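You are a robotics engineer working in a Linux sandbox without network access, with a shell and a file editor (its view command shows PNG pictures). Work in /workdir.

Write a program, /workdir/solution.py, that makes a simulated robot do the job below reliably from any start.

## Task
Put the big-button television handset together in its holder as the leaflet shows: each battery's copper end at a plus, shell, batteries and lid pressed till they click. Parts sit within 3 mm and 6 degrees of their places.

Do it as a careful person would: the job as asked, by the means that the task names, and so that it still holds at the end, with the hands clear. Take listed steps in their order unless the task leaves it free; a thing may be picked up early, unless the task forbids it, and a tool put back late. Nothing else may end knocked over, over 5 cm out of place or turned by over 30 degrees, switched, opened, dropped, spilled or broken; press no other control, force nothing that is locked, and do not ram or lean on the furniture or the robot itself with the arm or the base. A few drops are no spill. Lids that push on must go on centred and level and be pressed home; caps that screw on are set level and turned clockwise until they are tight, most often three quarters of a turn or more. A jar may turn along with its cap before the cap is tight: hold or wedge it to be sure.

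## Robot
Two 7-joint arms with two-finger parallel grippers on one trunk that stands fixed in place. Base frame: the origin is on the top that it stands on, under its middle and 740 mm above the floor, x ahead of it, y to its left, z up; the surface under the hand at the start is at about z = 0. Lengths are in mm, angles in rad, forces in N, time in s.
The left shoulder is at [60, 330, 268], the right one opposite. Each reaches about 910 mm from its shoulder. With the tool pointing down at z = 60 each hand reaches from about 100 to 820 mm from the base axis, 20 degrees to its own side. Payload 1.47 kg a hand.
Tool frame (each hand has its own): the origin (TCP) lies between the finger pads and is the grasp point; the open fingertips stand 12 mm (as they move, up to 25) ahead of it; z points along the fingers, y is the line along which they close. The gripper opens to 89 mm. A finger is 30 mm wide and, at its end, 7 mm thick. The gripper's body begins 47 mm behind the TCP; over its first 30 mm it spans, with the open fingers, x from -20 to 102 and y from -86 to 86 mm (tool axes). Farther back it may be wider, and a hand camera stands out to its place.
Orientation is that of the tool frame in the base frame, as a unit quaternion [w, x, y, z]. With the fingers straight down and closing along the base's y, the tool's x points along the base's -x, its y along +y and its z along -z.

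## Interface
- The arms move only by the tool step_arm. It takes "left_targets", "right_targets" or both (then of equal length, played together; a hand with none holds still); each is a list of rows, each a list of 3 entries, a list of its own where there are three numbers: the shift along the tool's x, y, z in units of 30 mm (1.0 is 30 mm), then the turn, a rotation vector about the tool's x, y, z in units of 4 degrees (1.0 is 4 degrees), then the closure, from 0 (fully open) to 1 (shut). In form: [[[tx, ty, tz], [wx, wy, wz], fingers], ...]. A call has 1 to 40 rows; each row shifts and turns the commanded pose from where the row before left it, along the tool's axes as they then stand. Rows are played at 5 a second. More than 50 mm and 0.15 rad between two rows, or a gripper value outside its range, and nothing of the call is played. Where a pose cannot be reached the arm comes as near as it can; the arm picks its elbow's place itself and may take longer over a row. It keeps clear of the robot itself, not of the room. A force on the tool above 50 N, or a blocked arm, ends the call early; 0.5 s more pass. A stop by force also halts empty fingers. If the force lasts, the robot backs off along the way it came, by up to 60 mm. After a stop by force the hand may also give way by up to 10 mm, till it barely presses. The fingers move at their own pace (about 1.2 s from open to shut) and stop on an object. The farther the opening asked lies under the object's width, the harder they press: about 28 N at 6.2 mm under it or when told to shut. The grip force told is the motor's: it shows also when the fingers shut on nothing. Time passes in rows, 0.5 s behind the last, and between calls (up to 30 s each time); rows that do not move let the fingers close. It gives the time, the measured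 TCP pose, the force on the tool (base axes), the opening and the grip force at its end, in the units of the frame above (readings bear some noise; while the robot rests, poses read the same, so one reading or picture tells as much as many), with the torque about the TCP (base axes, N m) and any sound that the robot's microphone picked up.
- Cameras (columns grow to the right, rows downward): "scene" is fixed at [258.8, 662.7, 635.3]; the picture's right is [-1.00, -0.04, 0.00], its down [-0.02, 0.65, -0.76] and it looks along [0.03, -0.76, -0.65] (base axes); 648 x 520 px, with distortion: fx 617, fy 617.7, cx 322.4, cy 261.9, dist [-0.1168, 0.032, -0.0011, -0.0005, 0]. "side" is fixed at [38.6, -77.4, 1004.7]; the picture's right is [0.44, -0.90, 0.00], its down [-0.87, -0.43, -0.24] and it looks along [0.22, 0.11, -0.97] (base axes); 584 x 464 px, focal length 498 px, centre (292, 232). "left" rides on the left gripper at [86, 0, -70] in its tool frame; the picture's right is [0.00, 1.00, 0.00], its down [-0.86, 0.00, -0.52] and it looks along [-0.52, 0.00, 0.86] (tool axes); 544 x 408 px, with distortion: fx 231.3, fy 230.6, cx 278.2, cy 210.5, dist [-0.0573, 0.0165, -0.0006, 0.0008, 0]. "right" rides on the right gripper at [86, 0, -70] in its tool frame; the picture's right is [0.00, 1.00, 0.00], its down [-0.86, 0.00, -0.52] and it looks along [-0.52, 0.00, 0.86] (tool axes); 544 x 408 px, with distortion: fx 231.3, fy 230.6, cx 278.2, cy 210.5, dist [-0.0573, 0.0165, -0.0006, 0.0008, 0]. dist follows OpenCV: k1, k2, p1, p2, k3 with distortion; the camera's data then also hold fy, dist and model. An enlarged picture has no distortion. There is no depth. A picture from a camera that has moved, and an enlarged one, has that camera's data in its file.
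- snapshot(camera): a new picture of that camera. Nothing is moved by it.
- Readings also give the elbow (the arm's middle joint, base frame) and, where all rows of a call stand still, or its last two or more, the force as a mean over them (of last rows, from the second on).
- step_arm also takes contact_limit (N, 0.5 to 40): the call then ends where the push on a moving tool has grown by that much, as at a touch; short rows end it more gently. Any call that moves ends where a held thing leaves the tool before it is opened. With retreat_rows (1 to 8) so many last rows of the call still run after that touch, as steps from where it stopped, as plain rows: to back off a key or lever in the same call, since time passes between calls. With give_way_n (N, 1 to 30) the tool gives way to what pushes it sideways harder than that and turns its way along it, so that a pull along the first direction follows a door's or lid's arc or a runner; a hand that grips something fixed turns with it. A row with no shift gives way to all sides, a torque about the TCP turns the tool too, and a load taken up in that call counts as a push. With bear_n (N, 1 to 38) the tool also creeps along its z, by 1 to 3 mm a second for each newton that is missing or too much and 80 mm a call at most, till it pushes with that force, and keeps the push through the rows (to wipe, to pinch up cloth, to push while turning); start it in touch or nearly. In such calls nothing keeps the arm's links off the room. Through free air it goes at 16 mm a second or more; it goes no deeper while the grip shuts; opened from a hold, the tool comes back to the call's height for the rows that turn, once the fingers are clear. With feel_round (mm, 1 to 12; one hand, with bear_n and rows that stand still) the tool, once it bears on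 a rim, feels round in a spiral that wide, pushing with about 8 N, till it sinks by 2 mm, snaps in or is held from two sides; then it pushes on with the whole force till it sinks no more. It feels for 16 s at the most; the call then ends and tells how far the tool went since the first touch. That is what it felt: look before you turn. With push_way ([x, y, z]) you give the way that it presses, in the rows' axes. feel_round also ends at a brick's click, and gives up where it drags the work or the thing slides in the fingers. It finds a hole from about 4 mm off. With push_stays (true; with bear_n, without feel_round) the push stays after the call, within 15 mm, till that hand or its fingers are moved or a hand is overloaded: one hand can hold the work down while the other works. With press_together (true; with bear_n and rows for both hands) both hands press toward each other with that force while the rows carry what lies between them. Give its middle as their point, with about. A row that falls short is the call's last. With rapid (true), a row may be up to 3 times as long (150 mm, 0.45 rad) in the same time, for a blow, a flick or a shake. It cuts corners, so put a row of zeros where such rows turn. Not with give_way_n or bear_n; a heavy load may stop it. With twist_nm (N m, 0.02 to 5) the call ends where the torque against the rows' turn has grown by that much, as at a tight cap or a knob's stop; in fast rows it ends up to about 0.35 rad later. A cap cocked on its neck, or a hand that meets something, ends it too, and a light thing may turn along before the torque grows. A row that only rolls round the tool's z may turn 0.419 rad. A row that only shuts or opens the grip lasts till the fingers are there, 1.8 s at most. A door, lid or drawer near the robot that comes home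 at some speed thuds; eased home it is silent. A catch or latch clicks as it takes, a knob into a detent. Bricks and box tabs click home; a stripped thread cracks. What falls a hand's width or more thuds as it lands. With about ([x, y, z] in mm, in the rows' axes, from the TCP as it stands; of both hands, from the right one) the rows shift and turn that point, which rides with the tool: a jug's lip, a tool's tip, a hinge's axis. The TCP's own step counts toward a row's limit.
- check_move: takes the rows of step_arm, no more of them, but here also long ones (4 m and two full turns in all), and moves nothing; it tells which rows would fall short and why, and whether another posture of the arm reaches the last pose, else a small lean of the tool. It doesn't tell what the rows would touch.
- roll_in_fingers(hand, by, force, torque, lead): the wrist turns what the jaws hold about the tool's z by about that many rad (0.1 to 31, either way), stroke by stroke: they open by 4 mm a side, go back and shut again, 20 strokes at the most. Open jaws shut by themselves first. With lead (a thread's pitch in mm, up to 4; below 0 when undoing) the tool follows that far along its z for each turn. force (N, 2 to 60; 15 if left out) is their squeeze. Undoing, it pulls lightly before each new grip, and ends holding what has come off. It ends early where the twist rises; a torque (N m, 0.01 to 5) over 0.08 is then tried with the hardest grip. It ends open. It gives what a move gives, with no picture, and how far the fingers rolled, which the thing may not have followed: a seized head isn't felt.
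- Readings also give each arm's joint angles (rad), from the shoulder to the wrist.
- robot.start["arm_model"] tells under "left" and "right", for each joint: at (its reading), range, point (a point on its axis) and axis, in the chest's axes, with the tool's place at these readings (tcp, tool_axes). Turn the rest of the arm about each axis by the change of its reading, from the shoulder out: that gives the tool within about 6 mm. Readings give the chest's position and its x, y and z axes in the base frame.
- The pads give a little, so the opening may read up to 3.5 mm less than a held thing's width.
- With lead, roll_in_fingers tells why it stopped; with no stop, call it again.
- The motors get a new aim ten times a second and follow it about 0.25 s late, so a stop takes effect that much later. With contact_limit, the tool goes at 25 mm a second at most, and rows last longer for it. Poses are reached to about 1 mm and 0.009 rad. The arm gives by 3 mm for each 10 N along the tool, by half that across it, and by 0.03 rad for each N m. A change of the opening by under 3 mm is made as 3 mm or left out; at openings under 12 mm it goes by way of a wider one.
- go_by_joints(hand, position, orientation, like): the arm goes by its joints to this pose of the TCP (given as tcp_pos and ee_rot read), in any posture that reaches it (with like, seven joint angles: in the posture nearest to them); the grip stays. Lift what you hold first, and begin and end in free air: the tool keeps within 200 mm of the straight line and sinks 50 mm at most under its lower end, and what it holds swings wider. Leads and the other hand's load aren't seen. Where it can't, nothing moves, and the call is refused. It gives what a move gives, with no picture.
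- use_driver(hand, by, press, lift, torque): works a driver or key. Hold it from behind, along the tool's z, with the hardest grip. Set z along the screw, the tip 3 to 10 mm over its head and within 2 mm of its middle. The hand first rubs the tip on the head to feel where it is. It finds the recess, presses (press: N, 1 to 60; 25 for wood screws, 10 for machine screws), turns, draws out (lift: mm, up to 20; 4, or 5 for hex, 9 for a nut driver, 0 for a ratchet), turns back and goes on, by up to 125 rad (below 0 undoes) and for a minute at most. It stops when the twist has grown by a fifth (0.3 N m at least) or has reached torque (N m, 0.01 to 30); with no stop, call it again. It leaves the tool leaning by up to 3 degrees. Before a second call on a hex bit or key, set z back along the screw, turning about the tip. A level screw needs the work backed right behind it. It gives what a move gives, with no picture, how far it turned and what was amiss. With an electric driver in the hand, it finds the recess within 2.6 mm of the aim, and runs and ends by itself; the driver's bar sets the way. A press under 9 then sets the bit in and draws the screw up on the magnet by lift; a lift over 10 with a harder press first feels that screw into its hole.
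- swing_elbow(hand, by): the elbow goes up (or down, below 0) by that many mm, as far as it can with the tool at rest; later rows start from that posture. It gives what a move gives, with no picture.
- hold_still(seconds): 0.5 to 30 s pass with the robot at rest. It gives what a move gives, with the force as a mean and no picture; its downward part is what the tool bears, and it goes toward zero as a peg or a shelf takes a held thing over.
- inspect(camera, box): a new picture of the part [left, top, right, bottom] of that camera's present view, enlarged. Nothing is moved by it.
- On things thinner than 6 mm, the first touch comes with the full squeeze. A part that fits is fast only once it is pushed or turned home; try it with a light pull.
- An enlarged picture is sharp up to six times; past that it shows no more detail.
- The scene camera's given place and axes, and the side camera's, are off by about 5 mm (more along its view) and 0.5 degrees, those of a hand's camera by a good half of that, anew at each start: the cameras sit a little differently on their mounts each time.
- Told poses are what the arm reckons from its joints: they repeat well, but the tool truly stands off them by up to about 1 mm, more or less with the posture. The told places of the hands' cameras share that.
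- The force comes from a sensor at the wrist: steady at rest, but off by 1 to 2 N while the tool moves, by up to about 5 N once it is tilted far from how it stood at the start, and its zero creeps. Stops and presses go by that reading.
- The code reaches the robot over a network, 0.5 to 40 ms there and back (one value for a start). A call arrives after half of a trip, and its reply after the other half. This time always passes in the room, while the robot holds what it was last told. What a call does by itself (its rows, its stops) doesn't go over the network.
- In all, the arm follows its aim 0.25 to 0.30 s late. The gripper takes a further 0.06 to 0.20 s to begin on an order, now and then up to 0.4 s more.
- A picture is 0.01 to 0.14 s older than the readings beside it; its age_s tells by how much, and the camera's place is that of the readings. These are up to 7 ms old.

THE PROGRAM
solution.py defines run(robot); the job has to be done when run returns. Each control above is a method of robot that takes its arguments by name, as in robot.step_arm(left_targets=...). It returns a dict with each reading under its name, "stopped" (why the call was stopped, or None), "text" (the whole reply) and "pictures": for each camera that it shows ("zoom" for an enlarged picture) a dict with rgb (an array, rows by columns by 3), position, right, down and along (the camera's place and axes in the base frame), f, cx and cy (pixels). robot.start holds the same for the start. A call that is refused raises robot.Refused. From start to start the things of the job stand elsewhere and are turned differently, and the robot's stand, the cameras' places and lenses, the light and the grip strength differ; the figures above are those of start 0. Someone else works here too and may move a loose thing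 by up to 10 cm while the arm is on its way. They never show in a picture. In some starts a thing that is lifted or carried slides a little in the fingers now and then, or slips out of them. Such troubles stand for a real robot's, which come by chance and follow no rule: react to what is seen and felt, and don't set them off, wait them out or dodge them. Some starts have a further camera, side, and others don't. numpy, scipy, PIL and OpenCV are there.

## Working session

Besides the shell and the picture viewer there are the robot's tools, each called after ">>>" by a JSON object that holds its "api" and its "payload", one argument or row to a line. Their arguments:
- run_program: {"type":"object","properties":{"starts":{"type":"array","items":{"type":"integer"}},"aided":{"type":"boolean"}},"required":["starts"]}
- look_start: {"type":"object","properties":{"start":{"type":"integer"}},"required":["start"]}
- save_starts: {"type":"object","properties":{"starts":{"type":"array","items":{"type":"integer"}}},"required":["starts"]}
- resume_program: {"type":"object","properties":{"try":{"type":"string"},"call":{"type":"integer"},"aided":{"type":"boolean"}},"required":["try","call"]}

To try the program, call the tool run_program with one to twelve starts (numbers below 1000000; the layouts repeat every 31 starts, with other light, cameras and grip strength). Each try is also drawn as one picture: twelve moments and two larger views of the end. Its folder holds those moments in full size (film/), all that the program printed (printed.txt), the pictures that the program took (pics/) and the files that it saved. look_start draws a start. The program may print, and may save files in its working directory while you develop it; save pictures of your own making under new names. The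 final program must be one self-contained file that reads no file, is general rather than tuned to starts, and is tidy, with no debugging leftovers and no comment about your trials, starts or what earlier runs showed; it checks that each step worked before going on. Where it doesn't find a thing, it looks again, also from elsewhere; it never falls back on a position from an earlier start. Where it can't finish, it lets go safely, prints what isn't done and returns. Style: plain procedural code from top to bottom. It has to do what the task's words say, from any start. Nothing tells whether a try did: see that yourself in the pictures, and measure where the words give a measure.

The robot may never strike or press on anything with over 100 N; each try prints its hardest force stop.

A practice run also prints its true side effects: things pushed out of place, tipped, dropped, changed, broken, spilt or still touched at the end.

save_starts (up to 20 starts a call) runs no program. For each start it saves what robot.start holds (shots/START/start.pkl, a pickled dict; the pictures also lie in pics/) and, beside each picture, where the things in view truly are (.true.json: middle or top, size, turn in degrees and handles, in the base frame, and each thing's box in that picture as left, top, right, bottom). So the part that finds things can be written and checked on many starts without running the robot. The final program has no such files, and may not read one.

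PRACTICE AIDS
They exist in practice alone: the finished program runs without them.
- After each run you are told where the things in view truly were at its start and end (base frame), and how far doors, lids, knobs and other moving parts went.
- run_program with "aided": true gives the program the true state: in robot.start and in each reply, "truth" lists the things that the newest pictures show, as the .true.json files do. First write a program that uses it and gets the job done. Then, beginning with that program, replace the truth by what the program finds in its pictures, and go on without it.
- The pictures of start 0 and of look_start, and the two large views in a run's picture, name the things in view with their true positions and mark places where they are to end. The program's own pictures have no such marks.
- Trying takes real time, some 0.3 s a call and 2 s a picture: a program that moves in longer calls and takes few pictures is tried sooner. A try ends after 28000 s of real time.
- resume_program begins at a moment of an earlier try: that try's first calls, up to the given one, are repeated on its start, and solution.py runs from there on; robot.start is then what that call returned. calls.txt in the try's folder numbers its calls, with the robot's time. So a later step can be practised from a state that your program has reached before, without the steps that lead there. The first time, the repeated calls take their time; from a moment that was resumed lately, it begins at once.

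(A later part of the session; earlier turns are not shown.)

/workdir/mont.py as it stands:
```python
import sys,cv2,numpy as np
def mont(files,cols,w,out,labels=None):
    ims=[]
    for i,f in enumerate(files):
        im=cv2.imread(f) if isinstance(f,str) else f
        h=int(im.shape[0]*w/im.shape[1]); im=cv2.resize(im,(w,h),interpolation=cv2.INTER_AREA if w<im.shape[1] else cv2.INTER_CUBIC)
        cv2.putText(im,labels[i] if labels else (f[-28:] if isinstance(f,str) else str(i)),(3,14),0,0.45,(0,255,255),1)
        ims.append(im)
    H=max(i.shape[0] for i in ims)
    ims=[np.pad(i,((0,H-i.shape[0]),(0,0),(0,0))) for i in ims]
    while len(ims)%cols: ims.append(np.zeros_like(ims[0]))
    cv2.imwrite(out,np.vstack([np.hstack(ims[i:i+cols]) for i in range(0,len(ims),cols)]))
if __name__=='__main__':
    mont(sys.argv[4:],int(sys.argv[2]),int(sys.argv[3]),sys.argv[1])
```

View /workdir/v/a.png

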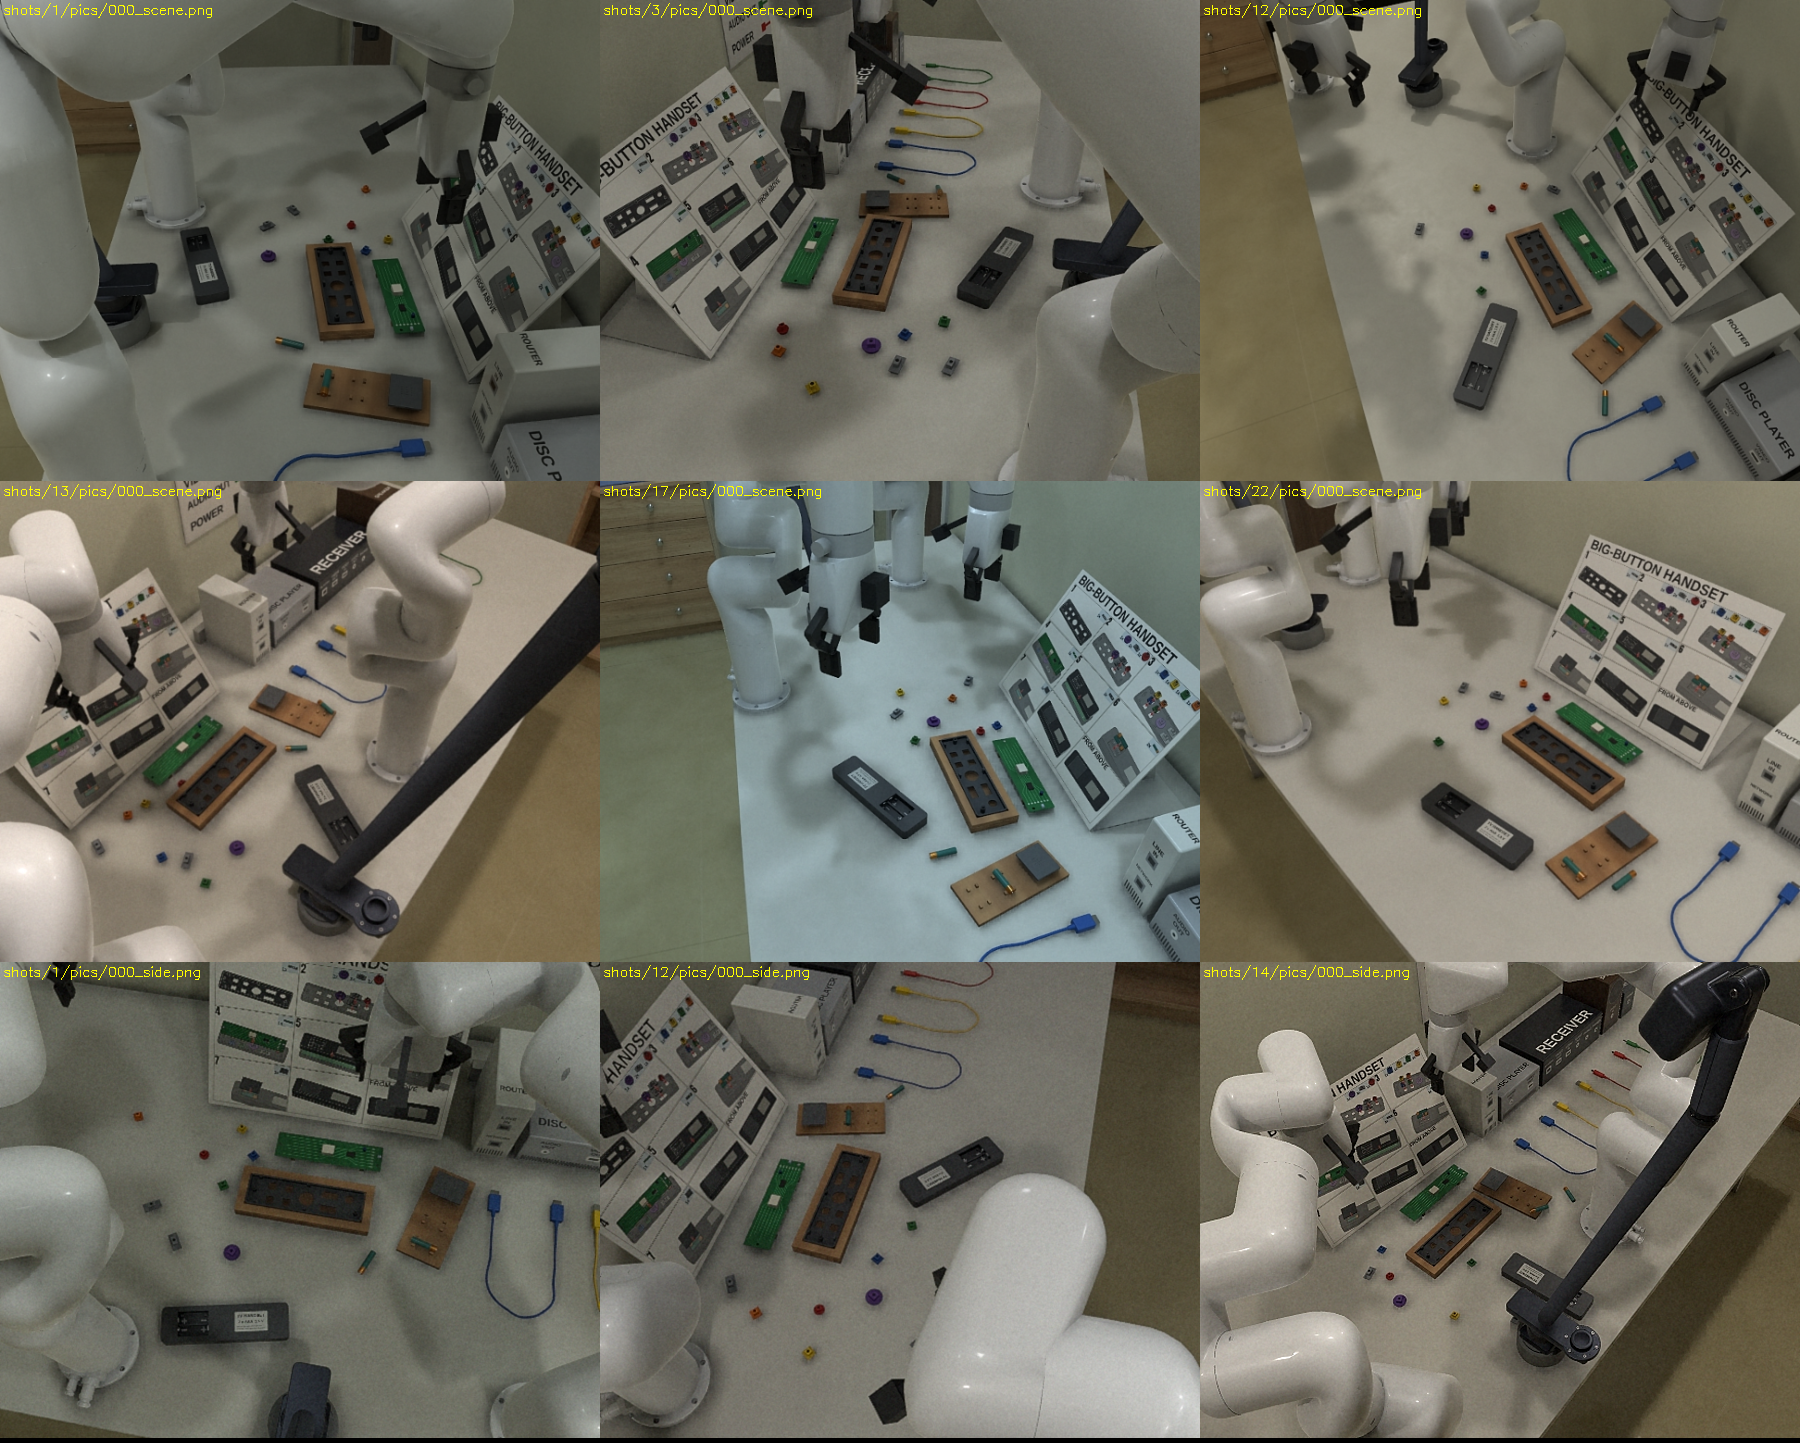

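```bash
cd /workdir; cat > lib0.py <<'E'
import numpy as np, cv2, pickle
from scipy.spatial.transform import Rotation as Rot
S={}
def upd(r):
    S.update({k:v for k,v in r.items() if k not in('pictures',)}); return r
def pose(h):
    q=S[h+'_ee_rot']; return np.array(S[h+'_tcp_pos'],float),Rot.from_quat([q[1],q[2],q[3],q[0]]).as_matrix()
def Rdown(yaw=0,pitch=0):
    # yaw deg about z; pitch deg about tool y
    return Rot.from_euler('z',yaw,degrees=True).as_matrix()@np.diag([-1.,1,-1])@Rot.from_euler('y',pitch,degrees=True).as_matrix()
G={'left':0.,'right':0.}
def rows_to(h,p,R,g=None,step=40,ang=0.14,n=None):
    p0,R0=pose(h); p=np.array(p,float)
    if g is not None: G[h]=g
    rv=Rot.from_matrix(R0.T@R).as_rotvec()
    n=n or max(1,int(np.ceil(max(np.linalg.norm(p-p0)/step,np.linalg.norm(rv)/ang))))
    rows=[];Rc=R0
    for i in range(n):
        rows.append([list(Rc.T@(p-p0)/n/30),list(np.degrees(rv)/n/4),G[h]])
        Rc=Rc@Rot.from_rotvec(rv/n).as_matrix()
    return rows
def move(robot,h,p,R,g=None,step=40,n=None,**kw):
    rows=rows_to(h,p,R,g,step,n=n)
    while rows:
        r=upd(robot.step_arm(**{h+'_targets':rows[:40]},**kw)); rows=rows[40:]
        if r['stopped']: print('stopped',r['stopped']); break
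    return r
def save(name,pic):
    cv2.imwrite(name+'.png',pic['rgb'][:,:,::-1]); pickle.dump(pic,open(name+'.pkl','wb'))
CAM=np.array([86,0,-70.])
def cam_to(robot,h,c,R): return move(robot,h,np.array(c,float)-R@CAM,R)
E
cat lib0.py > solution.py; cat >> solution.py <<'E'
def run(robot):
    upd(robot.start)
    print(robot.start['truth'])
    r=move(robot,'left',[400,350,300],Rdown())
    print(r['text']); print(r.keys(), r['pictures'].keys())
    r=cam_to(robot,'right',[330,0,340],Rdown(0,-22))
    print(r['text'])
    r=robot.snapshot(camera='right'); save('leaf',r['pictures']['right'])
    print(r['text'])
    r=robot.inspect(camera='right',box=[60,60,484,360]); print(r['text']); print({k:(v if k!='rgb' else v.shape) for k,v in r['pictures']['zoom'].items()}); save('leafz',r['pictures']['zoom'])
    for i in range(3):
      for j in range(3):
        r=robot.inspect(camera='right',box=[120+100*j,110+70*i,120+100*j+110,110+70*i+82]); save(f'leaf{i}{j}',r['pictures']['zoom'])
    print({k:(v if k!='rgb' else v.shape) for k,v in r['pictures']['zoom'].items()})
E
```

```text
(no output)
```

>>> {"api": "run_program", "payload": {
  "starts": [0],
  "aided": true
}}

```text
start 0: the program ran to its end; ended at 4 s after 13 calls; force stops 0; side effects: none; picture: runs/003_start0/film.png
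truly, at the start (base frame, mm): round button middle [478.0, 65.0, 8.0], turned 172.0 degrees; rocker button middle [356.0, 202.0, 8.0], turned -58.0 degrees; rocker button middle [412.0, 118.0, 8.0], turned 179.0 degrees; big round button middle [332.0, 151.0, 8.0], turned -110.0 degrees; square button middle [454.0, 213.0, 8.0], turned 127.0 degrees; square button middle [253.0, 35.0, 8.0], turned 92.0 degrees; square button middle [239.0, 149.0, 8.0], turned -70.0 degrees; square button middle [251.0, 0.0, 8.0], turned -167.0 degrees; circuit board middle [461.0, -56.0, 17.0], turned -89.0 degrees; handset back shell middle [168.0, -37.0, 10.0], turned -109.0 degrees; copper-ended battery middle [199.0, -187.0, 5.0], turned -44.0 degrees; copper-ended battery middle [237.0, -294.0, 5.0], turned 53.0 degrees; battery lid middle [411.0, -214.0, 18.0], turned -91.0 degrees; handset leaflet middle [614.0, 5.0, 133.0], turned -94.0 degrees; handset front shell middle [355.0, -40.0, 24.0], turned -90.0 degrees; battery rest middle [361.0, -213.0, 9.0], turned -91.0 degrees
truly, at the end (base frame, mm): round button middle [478.0, 65.0, 8.0], turned 172.0 degrees; rocker button middle [356.0, 202.0, 8.0], turned -58.0 degrees; rocker button middle [412.0, 118.0, 8.0], turned 179.0 degrees; big round button middle [332.0, 151.0, 8.0], turned -110.0 degrees; square button middle [454.0, 213.0, 8.0], turned 127.0 degrees; square button middle [253.0, 35.0, 8.0], turned 92.0 degrees; square button middle [239.0, 149.0, 8.0], turned -70.0 degrees; square button middle [251.0, 0.0, 8.0], turned -167.0 degrees; circuit board middle [461.0, -56.0, 17.0], turned -89.0 degrees; handset back shell middle [168.0, -37.0, 10.0], turned -109.0 degrees; copper-ended battery middle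 [199.0, -187.0, 5.0], turned -44.0 degrees; copper-ended battery middle [237.0, -294.0, 5.0], turned 53.0 degrees; battery lid middle [411.0, -214.0, 18.0], turned -91.0 degrees; handset leaflet middle [614.0, 5.0, 133.0], turned -94.0 degrees; handset front shell middle [355.0, -40.0, 24.0], turned -90.0 degrees; ribbed rest middle [461.0, -56.0, 6.0], turned -89.0 degrees
0, 18.0]}]
time_s: 1.6
left_tcp_pos: [399.9, 350.0, 300.1]
left_ee_rot: [0.001, 0.0, 1.0, -0.001]
left_force: [-0.3, 0.1, 0.1]
left_torque: [-0.01, -0.02, 0.0]
left_opening: 88.7
left_grip_force: 0.0
left_joint angles: [1.091, -0.801, -0.813, 2.246, -0.548, 1.518, -2.655]
left_elbow: [7.9, 512.1, 497.9]
right_tcp_pos: [371.2, -122.4, 355.4]
right_ee_rot: [0.0, -0.001, 1.0, -0.001]
right_force: [0.0, 0.0, -0.1]
right_torque: [0.0, 0.0, 0.0]
right_opening: 88.7
right_grip_force: 0.1
right_joint angles: [1.044, -0.377, -0.363, 2.021, -0.133, 1.477, -2.426]
right_elbow: [45.0, -393.1, 559.0]
left joints allow a turn about the tool's z of: [1.222, -6.283]
chest position: [-0.1, -0.0, 267.9]
chest axes: [[1.0, 0.0001, 0.0], [-0.0001, 1.0, 0.0], [0.0, 0.0, 1.0]]
dict_keys(['stopped', 'text', 'time_s', 'left_tcp_pos', 'left_ee_rot', 'left_force', 'left_torque', 'left_opening', 'left_grip_force', 'left_joint angles', 'left_elbow', 'right_tcp_pos', 'right_ee_rot', 'right_force', 'right_torque', 'right_opening', 'right_grip_force', 'right_joint angles', 'right_elbow', "left joints allow a turn about the tool's z of", 'chest position', 'chest axes', 'truth', 'pictures']) dict_keys([])
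time_s: 3.8
left_tcp_pos: [400.3, 349.8, 300.1]
left_ee_rot: [0.0, 0.0, 1.0, 0.0]
left_force: [-0.1, -0.2, -0.1]
left_torque: [0.04, -0.01, 0.0]
left_opening: 88.7
left_grip_force: 0.1
left_joint angles: [1.093, -0.798, -0.813, 2.244, -0.548, 1.518, -2.655]
left_elbow: [9.0, 511.0, 499.1]
right_tcp_pos: [436.7, -1.8, 307.1]
right_ee_rot: [0.191, -0.002, 0.982, -0.001]
right_force: [-0.5, 0.1, 0.2]
right_torque: [-0.01, -0.06, -0.01]
right_opening: 88.7
right_grip_force: 0.2
right_joint angles: [1.052, -0.138, -0.215, 2.054, -0.375, 0.988, -2.136]
right_elbow: [75.0, -326.1, 565.0]
right joints allow a turn about the tool's z of: [5.236, -0.873]
chest position: [-0.1, -0.0, 267.9]
chest axes: [[1.0, 0.0, 0.0], [0.0, 1.0, 0.0], [0.0, 0.0, 1.0]]
taken
1.22 times; it has an f, cx and cy of its own
{'position': array([330.6,  -2. , 340.1]), 'right': array([-0.0034,  1.    , -0.0029]), 'down': array([0.5986, 0.0043, 0.8011]), 'along': array([ 0.8011,  0.0011, -0.5986]), 'f': 282.3, 'cx': 280.9, 'cy': 204.9, 'age_s': 0.041, 'rgb': (410, 544, 3)}
{'position': array([330.5,  -1.9, 340.2]), 'right': array([-0.0035,  1.    , -0.0028]), 'down': array([0.5985, 0.0043, 0.8011]), 'along': array([ 0.8011,  0.0012, -0.5985]), 'f': 1093.7, 'cx': -198.3, 'cy': -187.7, 'age_s': 0.047, 'rgb': (410, 544, 3)}
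```

```bash
cd /workdir; ls runs/003_start0 runs/003_start0/*/; cat runs/003_start0/calls.txt; head -c 1500 runs/003_start0/printed.txt; python3 mont.py v/a.png 3 544 runs/003_start0/leaf[0-2][0-2].png runs/003_start0/leaf.png runs/003_start0/leafz.png
```

```text
runs/003_start0:
calls.txt
film
film.png
leaf.pkl
leaf.png
leaf00.pkl
leaf00.png
leaf01.pkl
leaf01.png
leaf02.pkl
leaf02.png
leaf10.pkl
leaf10.png
leaf11.pkl
leaf11.png
leaf12.pkl
leaf12.png
leaf20.pkl
leaf20.png
leaf21.pkl
leaf21.png
leaf22.pkl
leaf22.png
leafz.pkl
leafz.png
pics
printed.txt
solution.py

runs/003_start0/film/:
00_0s.png
01_0s.png
02_0s.png
03_0s.png
04_0s.png
05_0s.png
06_4s.png
07_4s.png
08_4s.png
09_4s.png
10_4s.png
11_4s.png

runs/003_start0/pics/:
000_left.json
000_left.png
000_right.json
000_right.png
000_scene.json
000_scene.png
000_side.json
000_side.png
003_right.json
003_right.png
004_zoom.json
004_zoom.png
005_zoom.json
005_zoom.png
006_zoom.json
006_zoom.png
007_zoom.json
007_zoom.png
008_zoom.json
008_zoom.png
009_zoom.json
009_zoom.png
010_zoom.json
010_zoom.png
011_zoom.json
011_zoom.png
012_zoom.json
012_zoom.png
013_zoom.json
013_zoom.png
1 1.6 s step_arm
2 3.8 s step_arm
3 3.9 s snapshot
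4 3.9 s inspect
5 4.0 s inspect
6 4.0 s inspect
7 4.0 s inspect
8 4.1 s inspect
9 4.2 s inspect
10 4.2 s inspect
11 4.2 s inspect
12 4.3 s inspect
13 4.3 s inspect
[{'name': 'round button', 'centre': [478.0, 65.0, 8.0], 'size': [18.0, 18.0, 15.0], 'yaw': 172.0, 'tilt': 0, 'foot_top_z': [0.0, 15.0]}, {'name': 'rocker button', 'centre': [356.0, 202.0, 8.0], 'size': [30.0, 15.0, 15.0], 'yaw': -58.0, 'tilt': 0, 'foot_top_z': [0.0, 15.0]}, {'name': 'rocker button', 'centre': [412.0, 118.0, 8.0], 'size': [30.0, 15.0, 15.0], 'yaw': 179.0, 'tilt': 0, 'foot_top_z': [0.0, 15.0]}, {'name': 'big round button', 'centre': [332.0, 151.0, 8.0], 'size': [28.0, 28.0, 15.0], 'yaw': -110.0, 'tilt': 0, 'foot_top_z': [0.0, 15.0]}, {'name': 'square button', 'centre': [454.0, 213.0, 8.0], 'size': [16.0, 16.0, 15.0], 'yaw': 127.0, 'tilt': 0, 'foot_top_z': [0.0, 15.0]}, {'name': 'square button', 'centre': [253.0, 35.0, 8.0], 'size': [16.0, 16.0, 15.0], 'yaw': 92.0, 'tilt': 0, 'foot_top_z': [0.0, 15.0]}, {'name': 'square button', 'centre': [239.0, 149.0, 8.0], 'size': [16.0, 16.0, 15.0], 'yaw': -70.0, 'tilt': 0, 'foot_top_z': [0.0, 15.0]}, {'name': 'square button', 'centre': [251.0, 0.0, 8.0], 'size': [16.0, 16.0, 15.0], 'yaw': -167.0, 'tilt': 0, 'foot_top_z': [0.0, 15.0]}, {'name': 'circuit board', 'centre': [461.0, -56.0, 17.0], 'size': [184.0, 48.0, 10.0], 'yaw': -89.0, 'tilt': 0, 'foot_top_z': [12.0, 23.0]}, {'name': 'handset back shell', 'centre': [168.0, -37.0, 10.0], 'size': [196.0, 56.0, 20.0], 'yaw': -109.0, 'tilt': 0, 'foot_top_z': [0.0, 20.0]}, {'name': 'copper-ended battery', 'centre': [199.0, -187.0, 5.0], 'size': [44.0, 10.0, 10.0], 'yaw': -44.0, 't
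```

View /workdir/v/a.png

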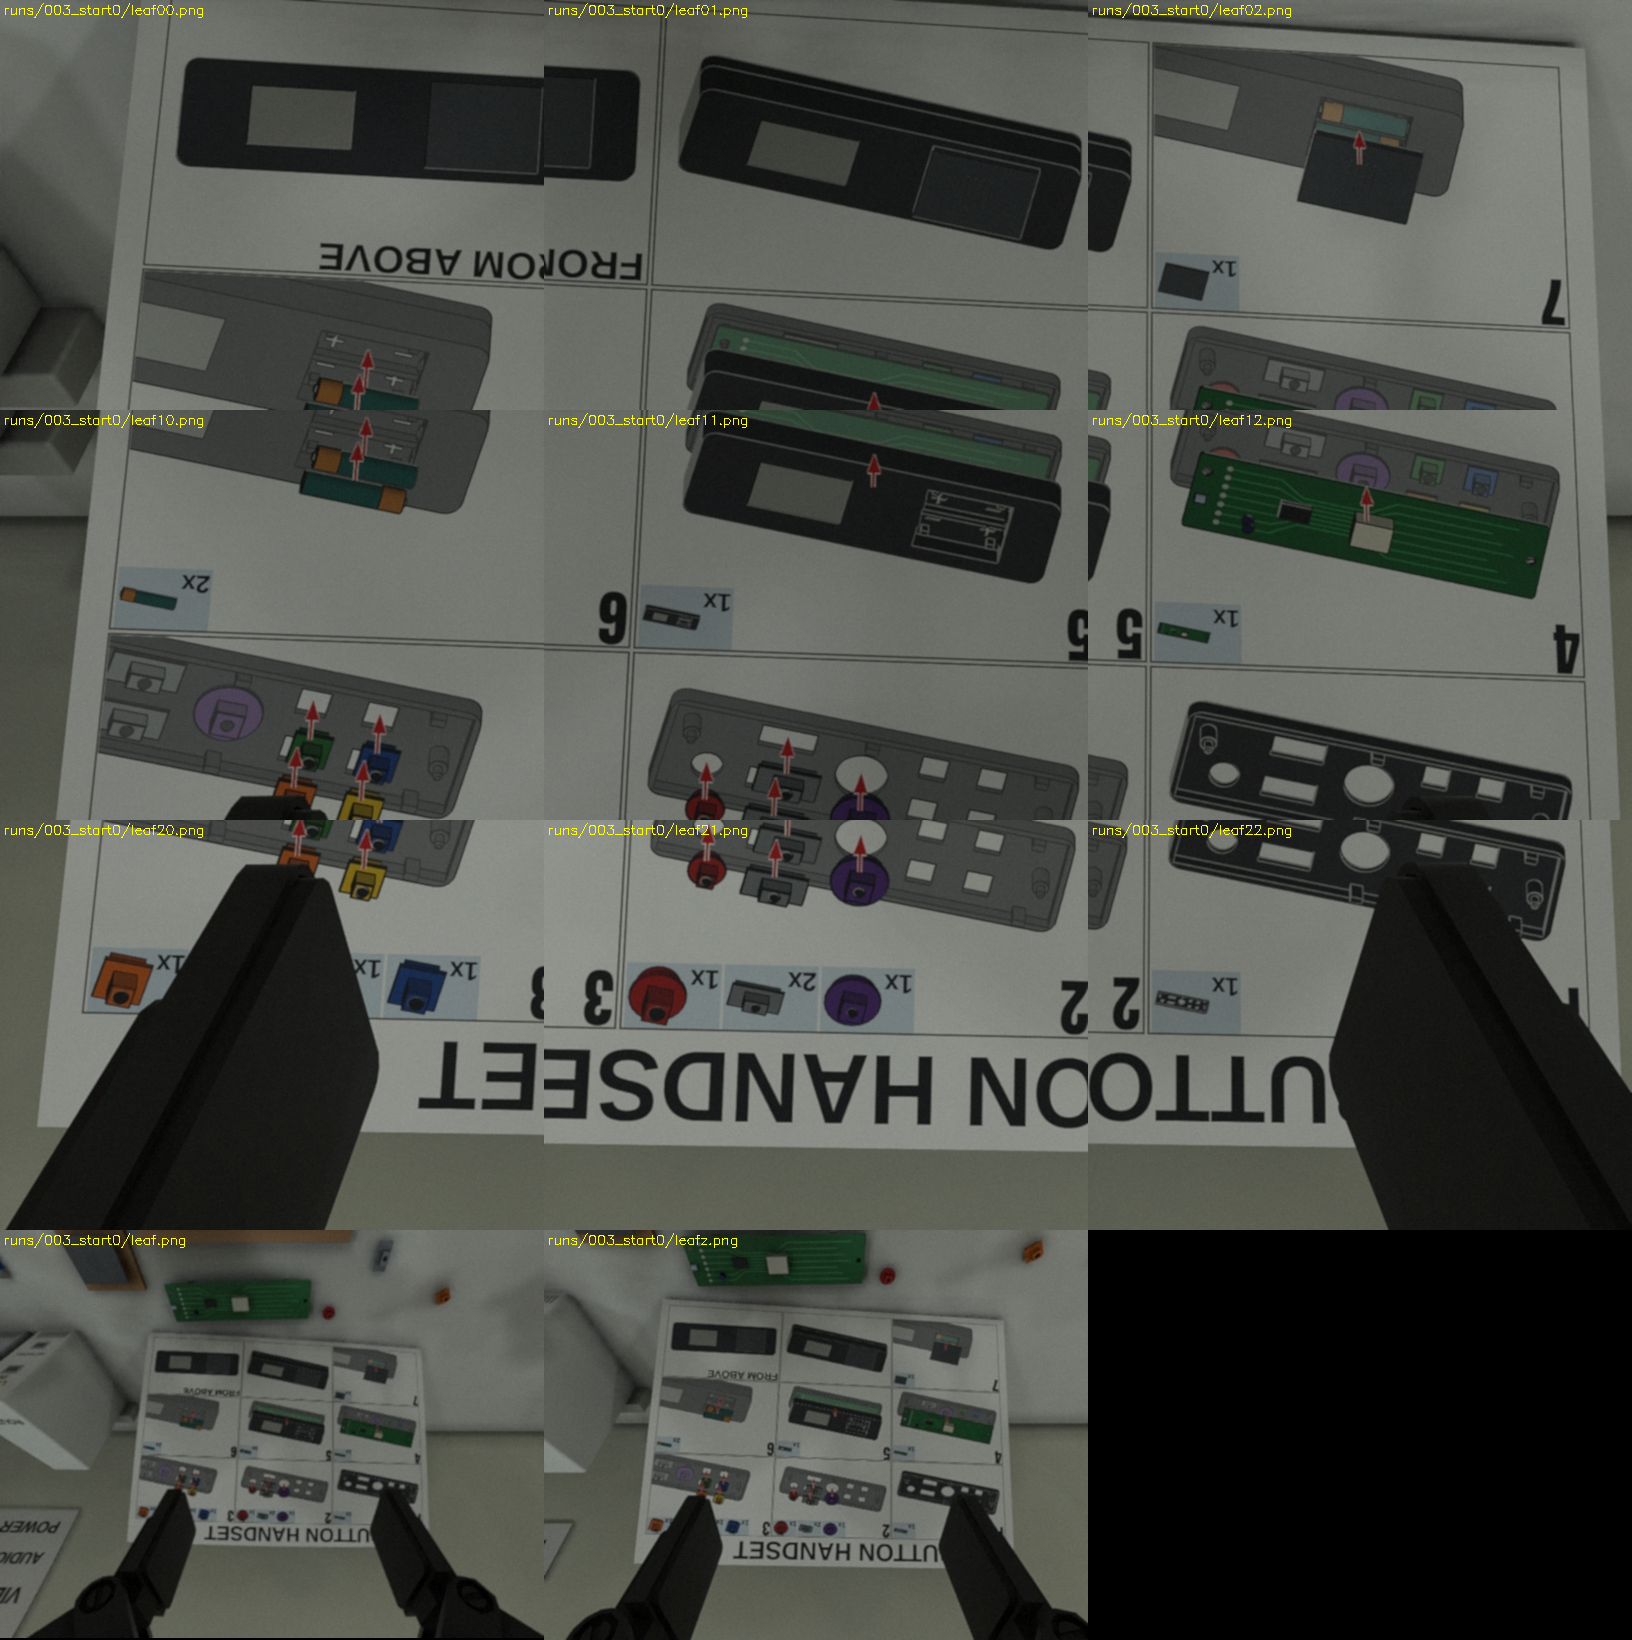

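```bash
cd /workdir; cat >> lib0.py <<'E'
def proj(pic,P):
    d=np.array(P,float)-pic['position']; x=d@pic['right']/(d@pic['along']); y=d@pic['down']/(d@pic['along'])
    if 'dist' in pic:
        k1,k2,p1,p2,k3=pic['dist']; r2=x*x+y*y; f=1+k1*r2+k2*r2*r2+k3*r2**3
        x,y=x*f+2*p1*x*y+p2*(r2+2*x*x),y*f+p1*(r2+2*y*y)+2*p2*x*y
    return np.stack([pic['f']*x+pic['cx'],pic.get('fy',pic['f'])*y+pic['cy']],-1)
def zoom(robot,cam,pic,P,w,name):
    u,v=proj(pic,P); H,W=pic['rgb'].shape[:2]; h=w*H/W
    u=np.clip(u,w/2,W-w/2); v=np.clip(v,h/2,H-h/2)
    r=robot.inspect(camera=cam,box=[int(u-w/2),int(v-h/2),int(u+w/2),int(v+h/2)]); save(name,r['pictures']['zoom']); return r['pictures']['zoom']
def snap(robot,cam,name):
    p=robot.snapshot(camera=cam)['pictures'][cam]; save(name,p); return p
E
cat lib0.py > solution.py; cat >> solution.py <<'E'
def run(robot):
    upd(robot.start)
    T=robot.start['truth']
    r=move(robot,'left',[350,450,300],Rdown())
    R=Rdown(0,31.2)
    cam_to(robot,'right',[355,-40,300],R)
    cam_to(robot,'right',[355,-40,200],R)
    p=snap(robot,'right','shell')
    for i,y in enumerate([-110,-65,-15,30]): zoom(robot,'right',p,[355,y,24],92,f'shell{i}')
    cam_to(robot,'right',[300,-40,200],R)
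    p=snap(robot,'right','shellb')
    for i,y in enumerate([-110,-65,-15,30]): zoom(robot,'right',p,[355,y,24],92,f'shellb{i}')
    for i,y in enumerate([-120,-56,10]): zoom(robot,'right',p,[461,y,17],92,f'boardb{i}')
    zoom(robot,'right',p,[252,17,8],92,f'sq')
    cam_to(robot,'right',[220,-40,200],R)
    p=snap(robot,'right','back')
    for i,y in enumerate([-70,0,55]): zoom(robot,'right',p,[168+y*.33,-37+y*.94,20],92,f'back{i}')
    zoom(robot,'right',p,[199,-187,5],92,f'bat')
    cam_to(robot,'right',[361,-213,200],R)
    p=snap(robot,'right','rest')
    zoom(robot,'right',p,[411,-214,18],110,f'lid')
    zoom(robot,'right',p,[330,-214,10],110,f'rest1')
    cam_to(robot,'right',[361,-213,250],R)
    move(robot,'right',[361,-113,150],Rdown(0,0))
    p=snap(robot,'right','o1')
    for i,y in enumerate([-120,-56,10]): zoom(robot,'right',p,[461,y,17],92,f'boardc{i}')
    zoom(robot,'right',p,[411,-214,18],92,f'lidc')
    move(robot,'right',[361,-213,250],Rdown(0,0))
    move(robot,'left',[330,170,100],Rdown())
    p=snap(robot,'left','btn')
    for t in T:
        if 'button' in t['name'] and t['centre'][1]>50: zoom(robot,'left',p,t['centre'],92,'b%d_%d'%tuple(t['centre'][:2]))
E
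```

```text
(no output)
```

>>> {"api": "run_program", "payload": {
  "starts": [0],
  "aided": true
}}

```text
start 0: the program ran to its end; ended at 16 s after 44 calls; force stops 0; side effects: none; picture: runs/004_start0/film.png
truly, at the start (base frame, mm): round button middle [478.0, 65.0, 8.0], turned 172.0 degrees; rocker button middle [356.0, 202.0, 8.0], turned -58.0 degrees; rocker button middle [412.0, 118.0, 8.0], turned 179.0 degrees; big round button middle [332.0, 151.0, 8.0], turned -110.0 degrees; square button middle [454.0, 213.0, 8.0], turned 127.0 degrees; square button middle [253.0, 35.0, 8.0], turned 92.0 degrees; square button middle [239.0, 149.0, 8.0], turned -70.0 degrees; square button middle [251.0, 0.0, 8.0], turned -167.0 degrees; circuit board middle [461.0, -56.0, 17.0], turned -89.0 degrees; handset back shell middle [168.0, -37.0, 10.0], turned -109.0 degrees; copper-ended battery middle [199.0, -187.0, 5.0], turned -44.0 degrees; copper-ended battery middle [237.0, -294.0, 5.0], turned 53.0 degrees; battery lid middle [411.0, -214.0, 18.0], turned -91.0 degrees; handset leaflet middle [614.0, 5.0, 133.0], turned -94.0 degrees; handset front shell middle [355.0, -40.0, 24.0], turned -90.0 degrees; battery rest middle [361.0, -213.0, 9.0], turned -91.0 degrees
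truly, at the end (base frame, mm): round button middle [478.0, 65.0, 8.0], turned 172.0 degrees; rocker button middle [356.0, 202.0, 8.0], turned -58.0 degrees; rocker button middle [412.0, 118.0, 8.0], turned 179.0 degrees; big round button middle [332.0, 151.0, 8.0], turned -110.0 degrees; square button middle [454.0, 213.0, 8.0], turned 127.0 degrees; square button middle [253.0, 35.0, 8.0], turned 92.0 degrees; square button middle [239.0, 149.0, 8.0], turned -70.0 degrees; square button middle [251.0, 0.0, 8.0], turned -167.0 degrees; circuit board middle [461.0, -56.0, 17.0], turned -89.0 degrees; handset back shell middle [168.0, -37.0, 10.0], turned -109.0 degrees; copper-ended battery middle [199.0, -187.0, 5.0], turned -44.0 degrees; copper-ended battery middle [237.0, -294.0, 5.0], turned 53.0 degrees; battery lid middle [411.0, -214.0, 18.0], turned -91.0 degrees; handset front shell middle [355.0, -40.0, 24.0], turned -90.0 degrees; battery rest middle [361.0, -213.0, 9.0], turned -91.0 degrees; ribbed rest middle [461.0, -56.0, 6.0], turned -89.0 degrees
```

```bash
cd /workdir; cat > m2.py <<'E'
import sys,cv2,numpy as np
from mont import mont
# brightened montage
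fs=sys.argv[4:]
ims=[]
for f in fs:
    im=cv2.imread(f).astype(np.float32)/255
    ims.append((np.clip(im*1.5,0,1)**0.65*255).astype(np.uint8))
mont(ims,int(sys.argv[2]),int(sys.argv[3]),sys.argv[1],[f[-24:] for f in fs])
E
d=runs/004_start0; python3 m2.py v/a.png 3 544 $d/shell.png $d/shell[0-3].png $d/shellb[0-3].png;  python3 m2.py v/b.png 3 544 $d/board*.png $d/back[0-2].png; python3 m2.py v/c.png 3 544 $d/sq.png $d/b[0-9]*.png $d/bat.png $d/lid*.png $d/rest1.png $d/btn.png
```

```text
(no output)
```

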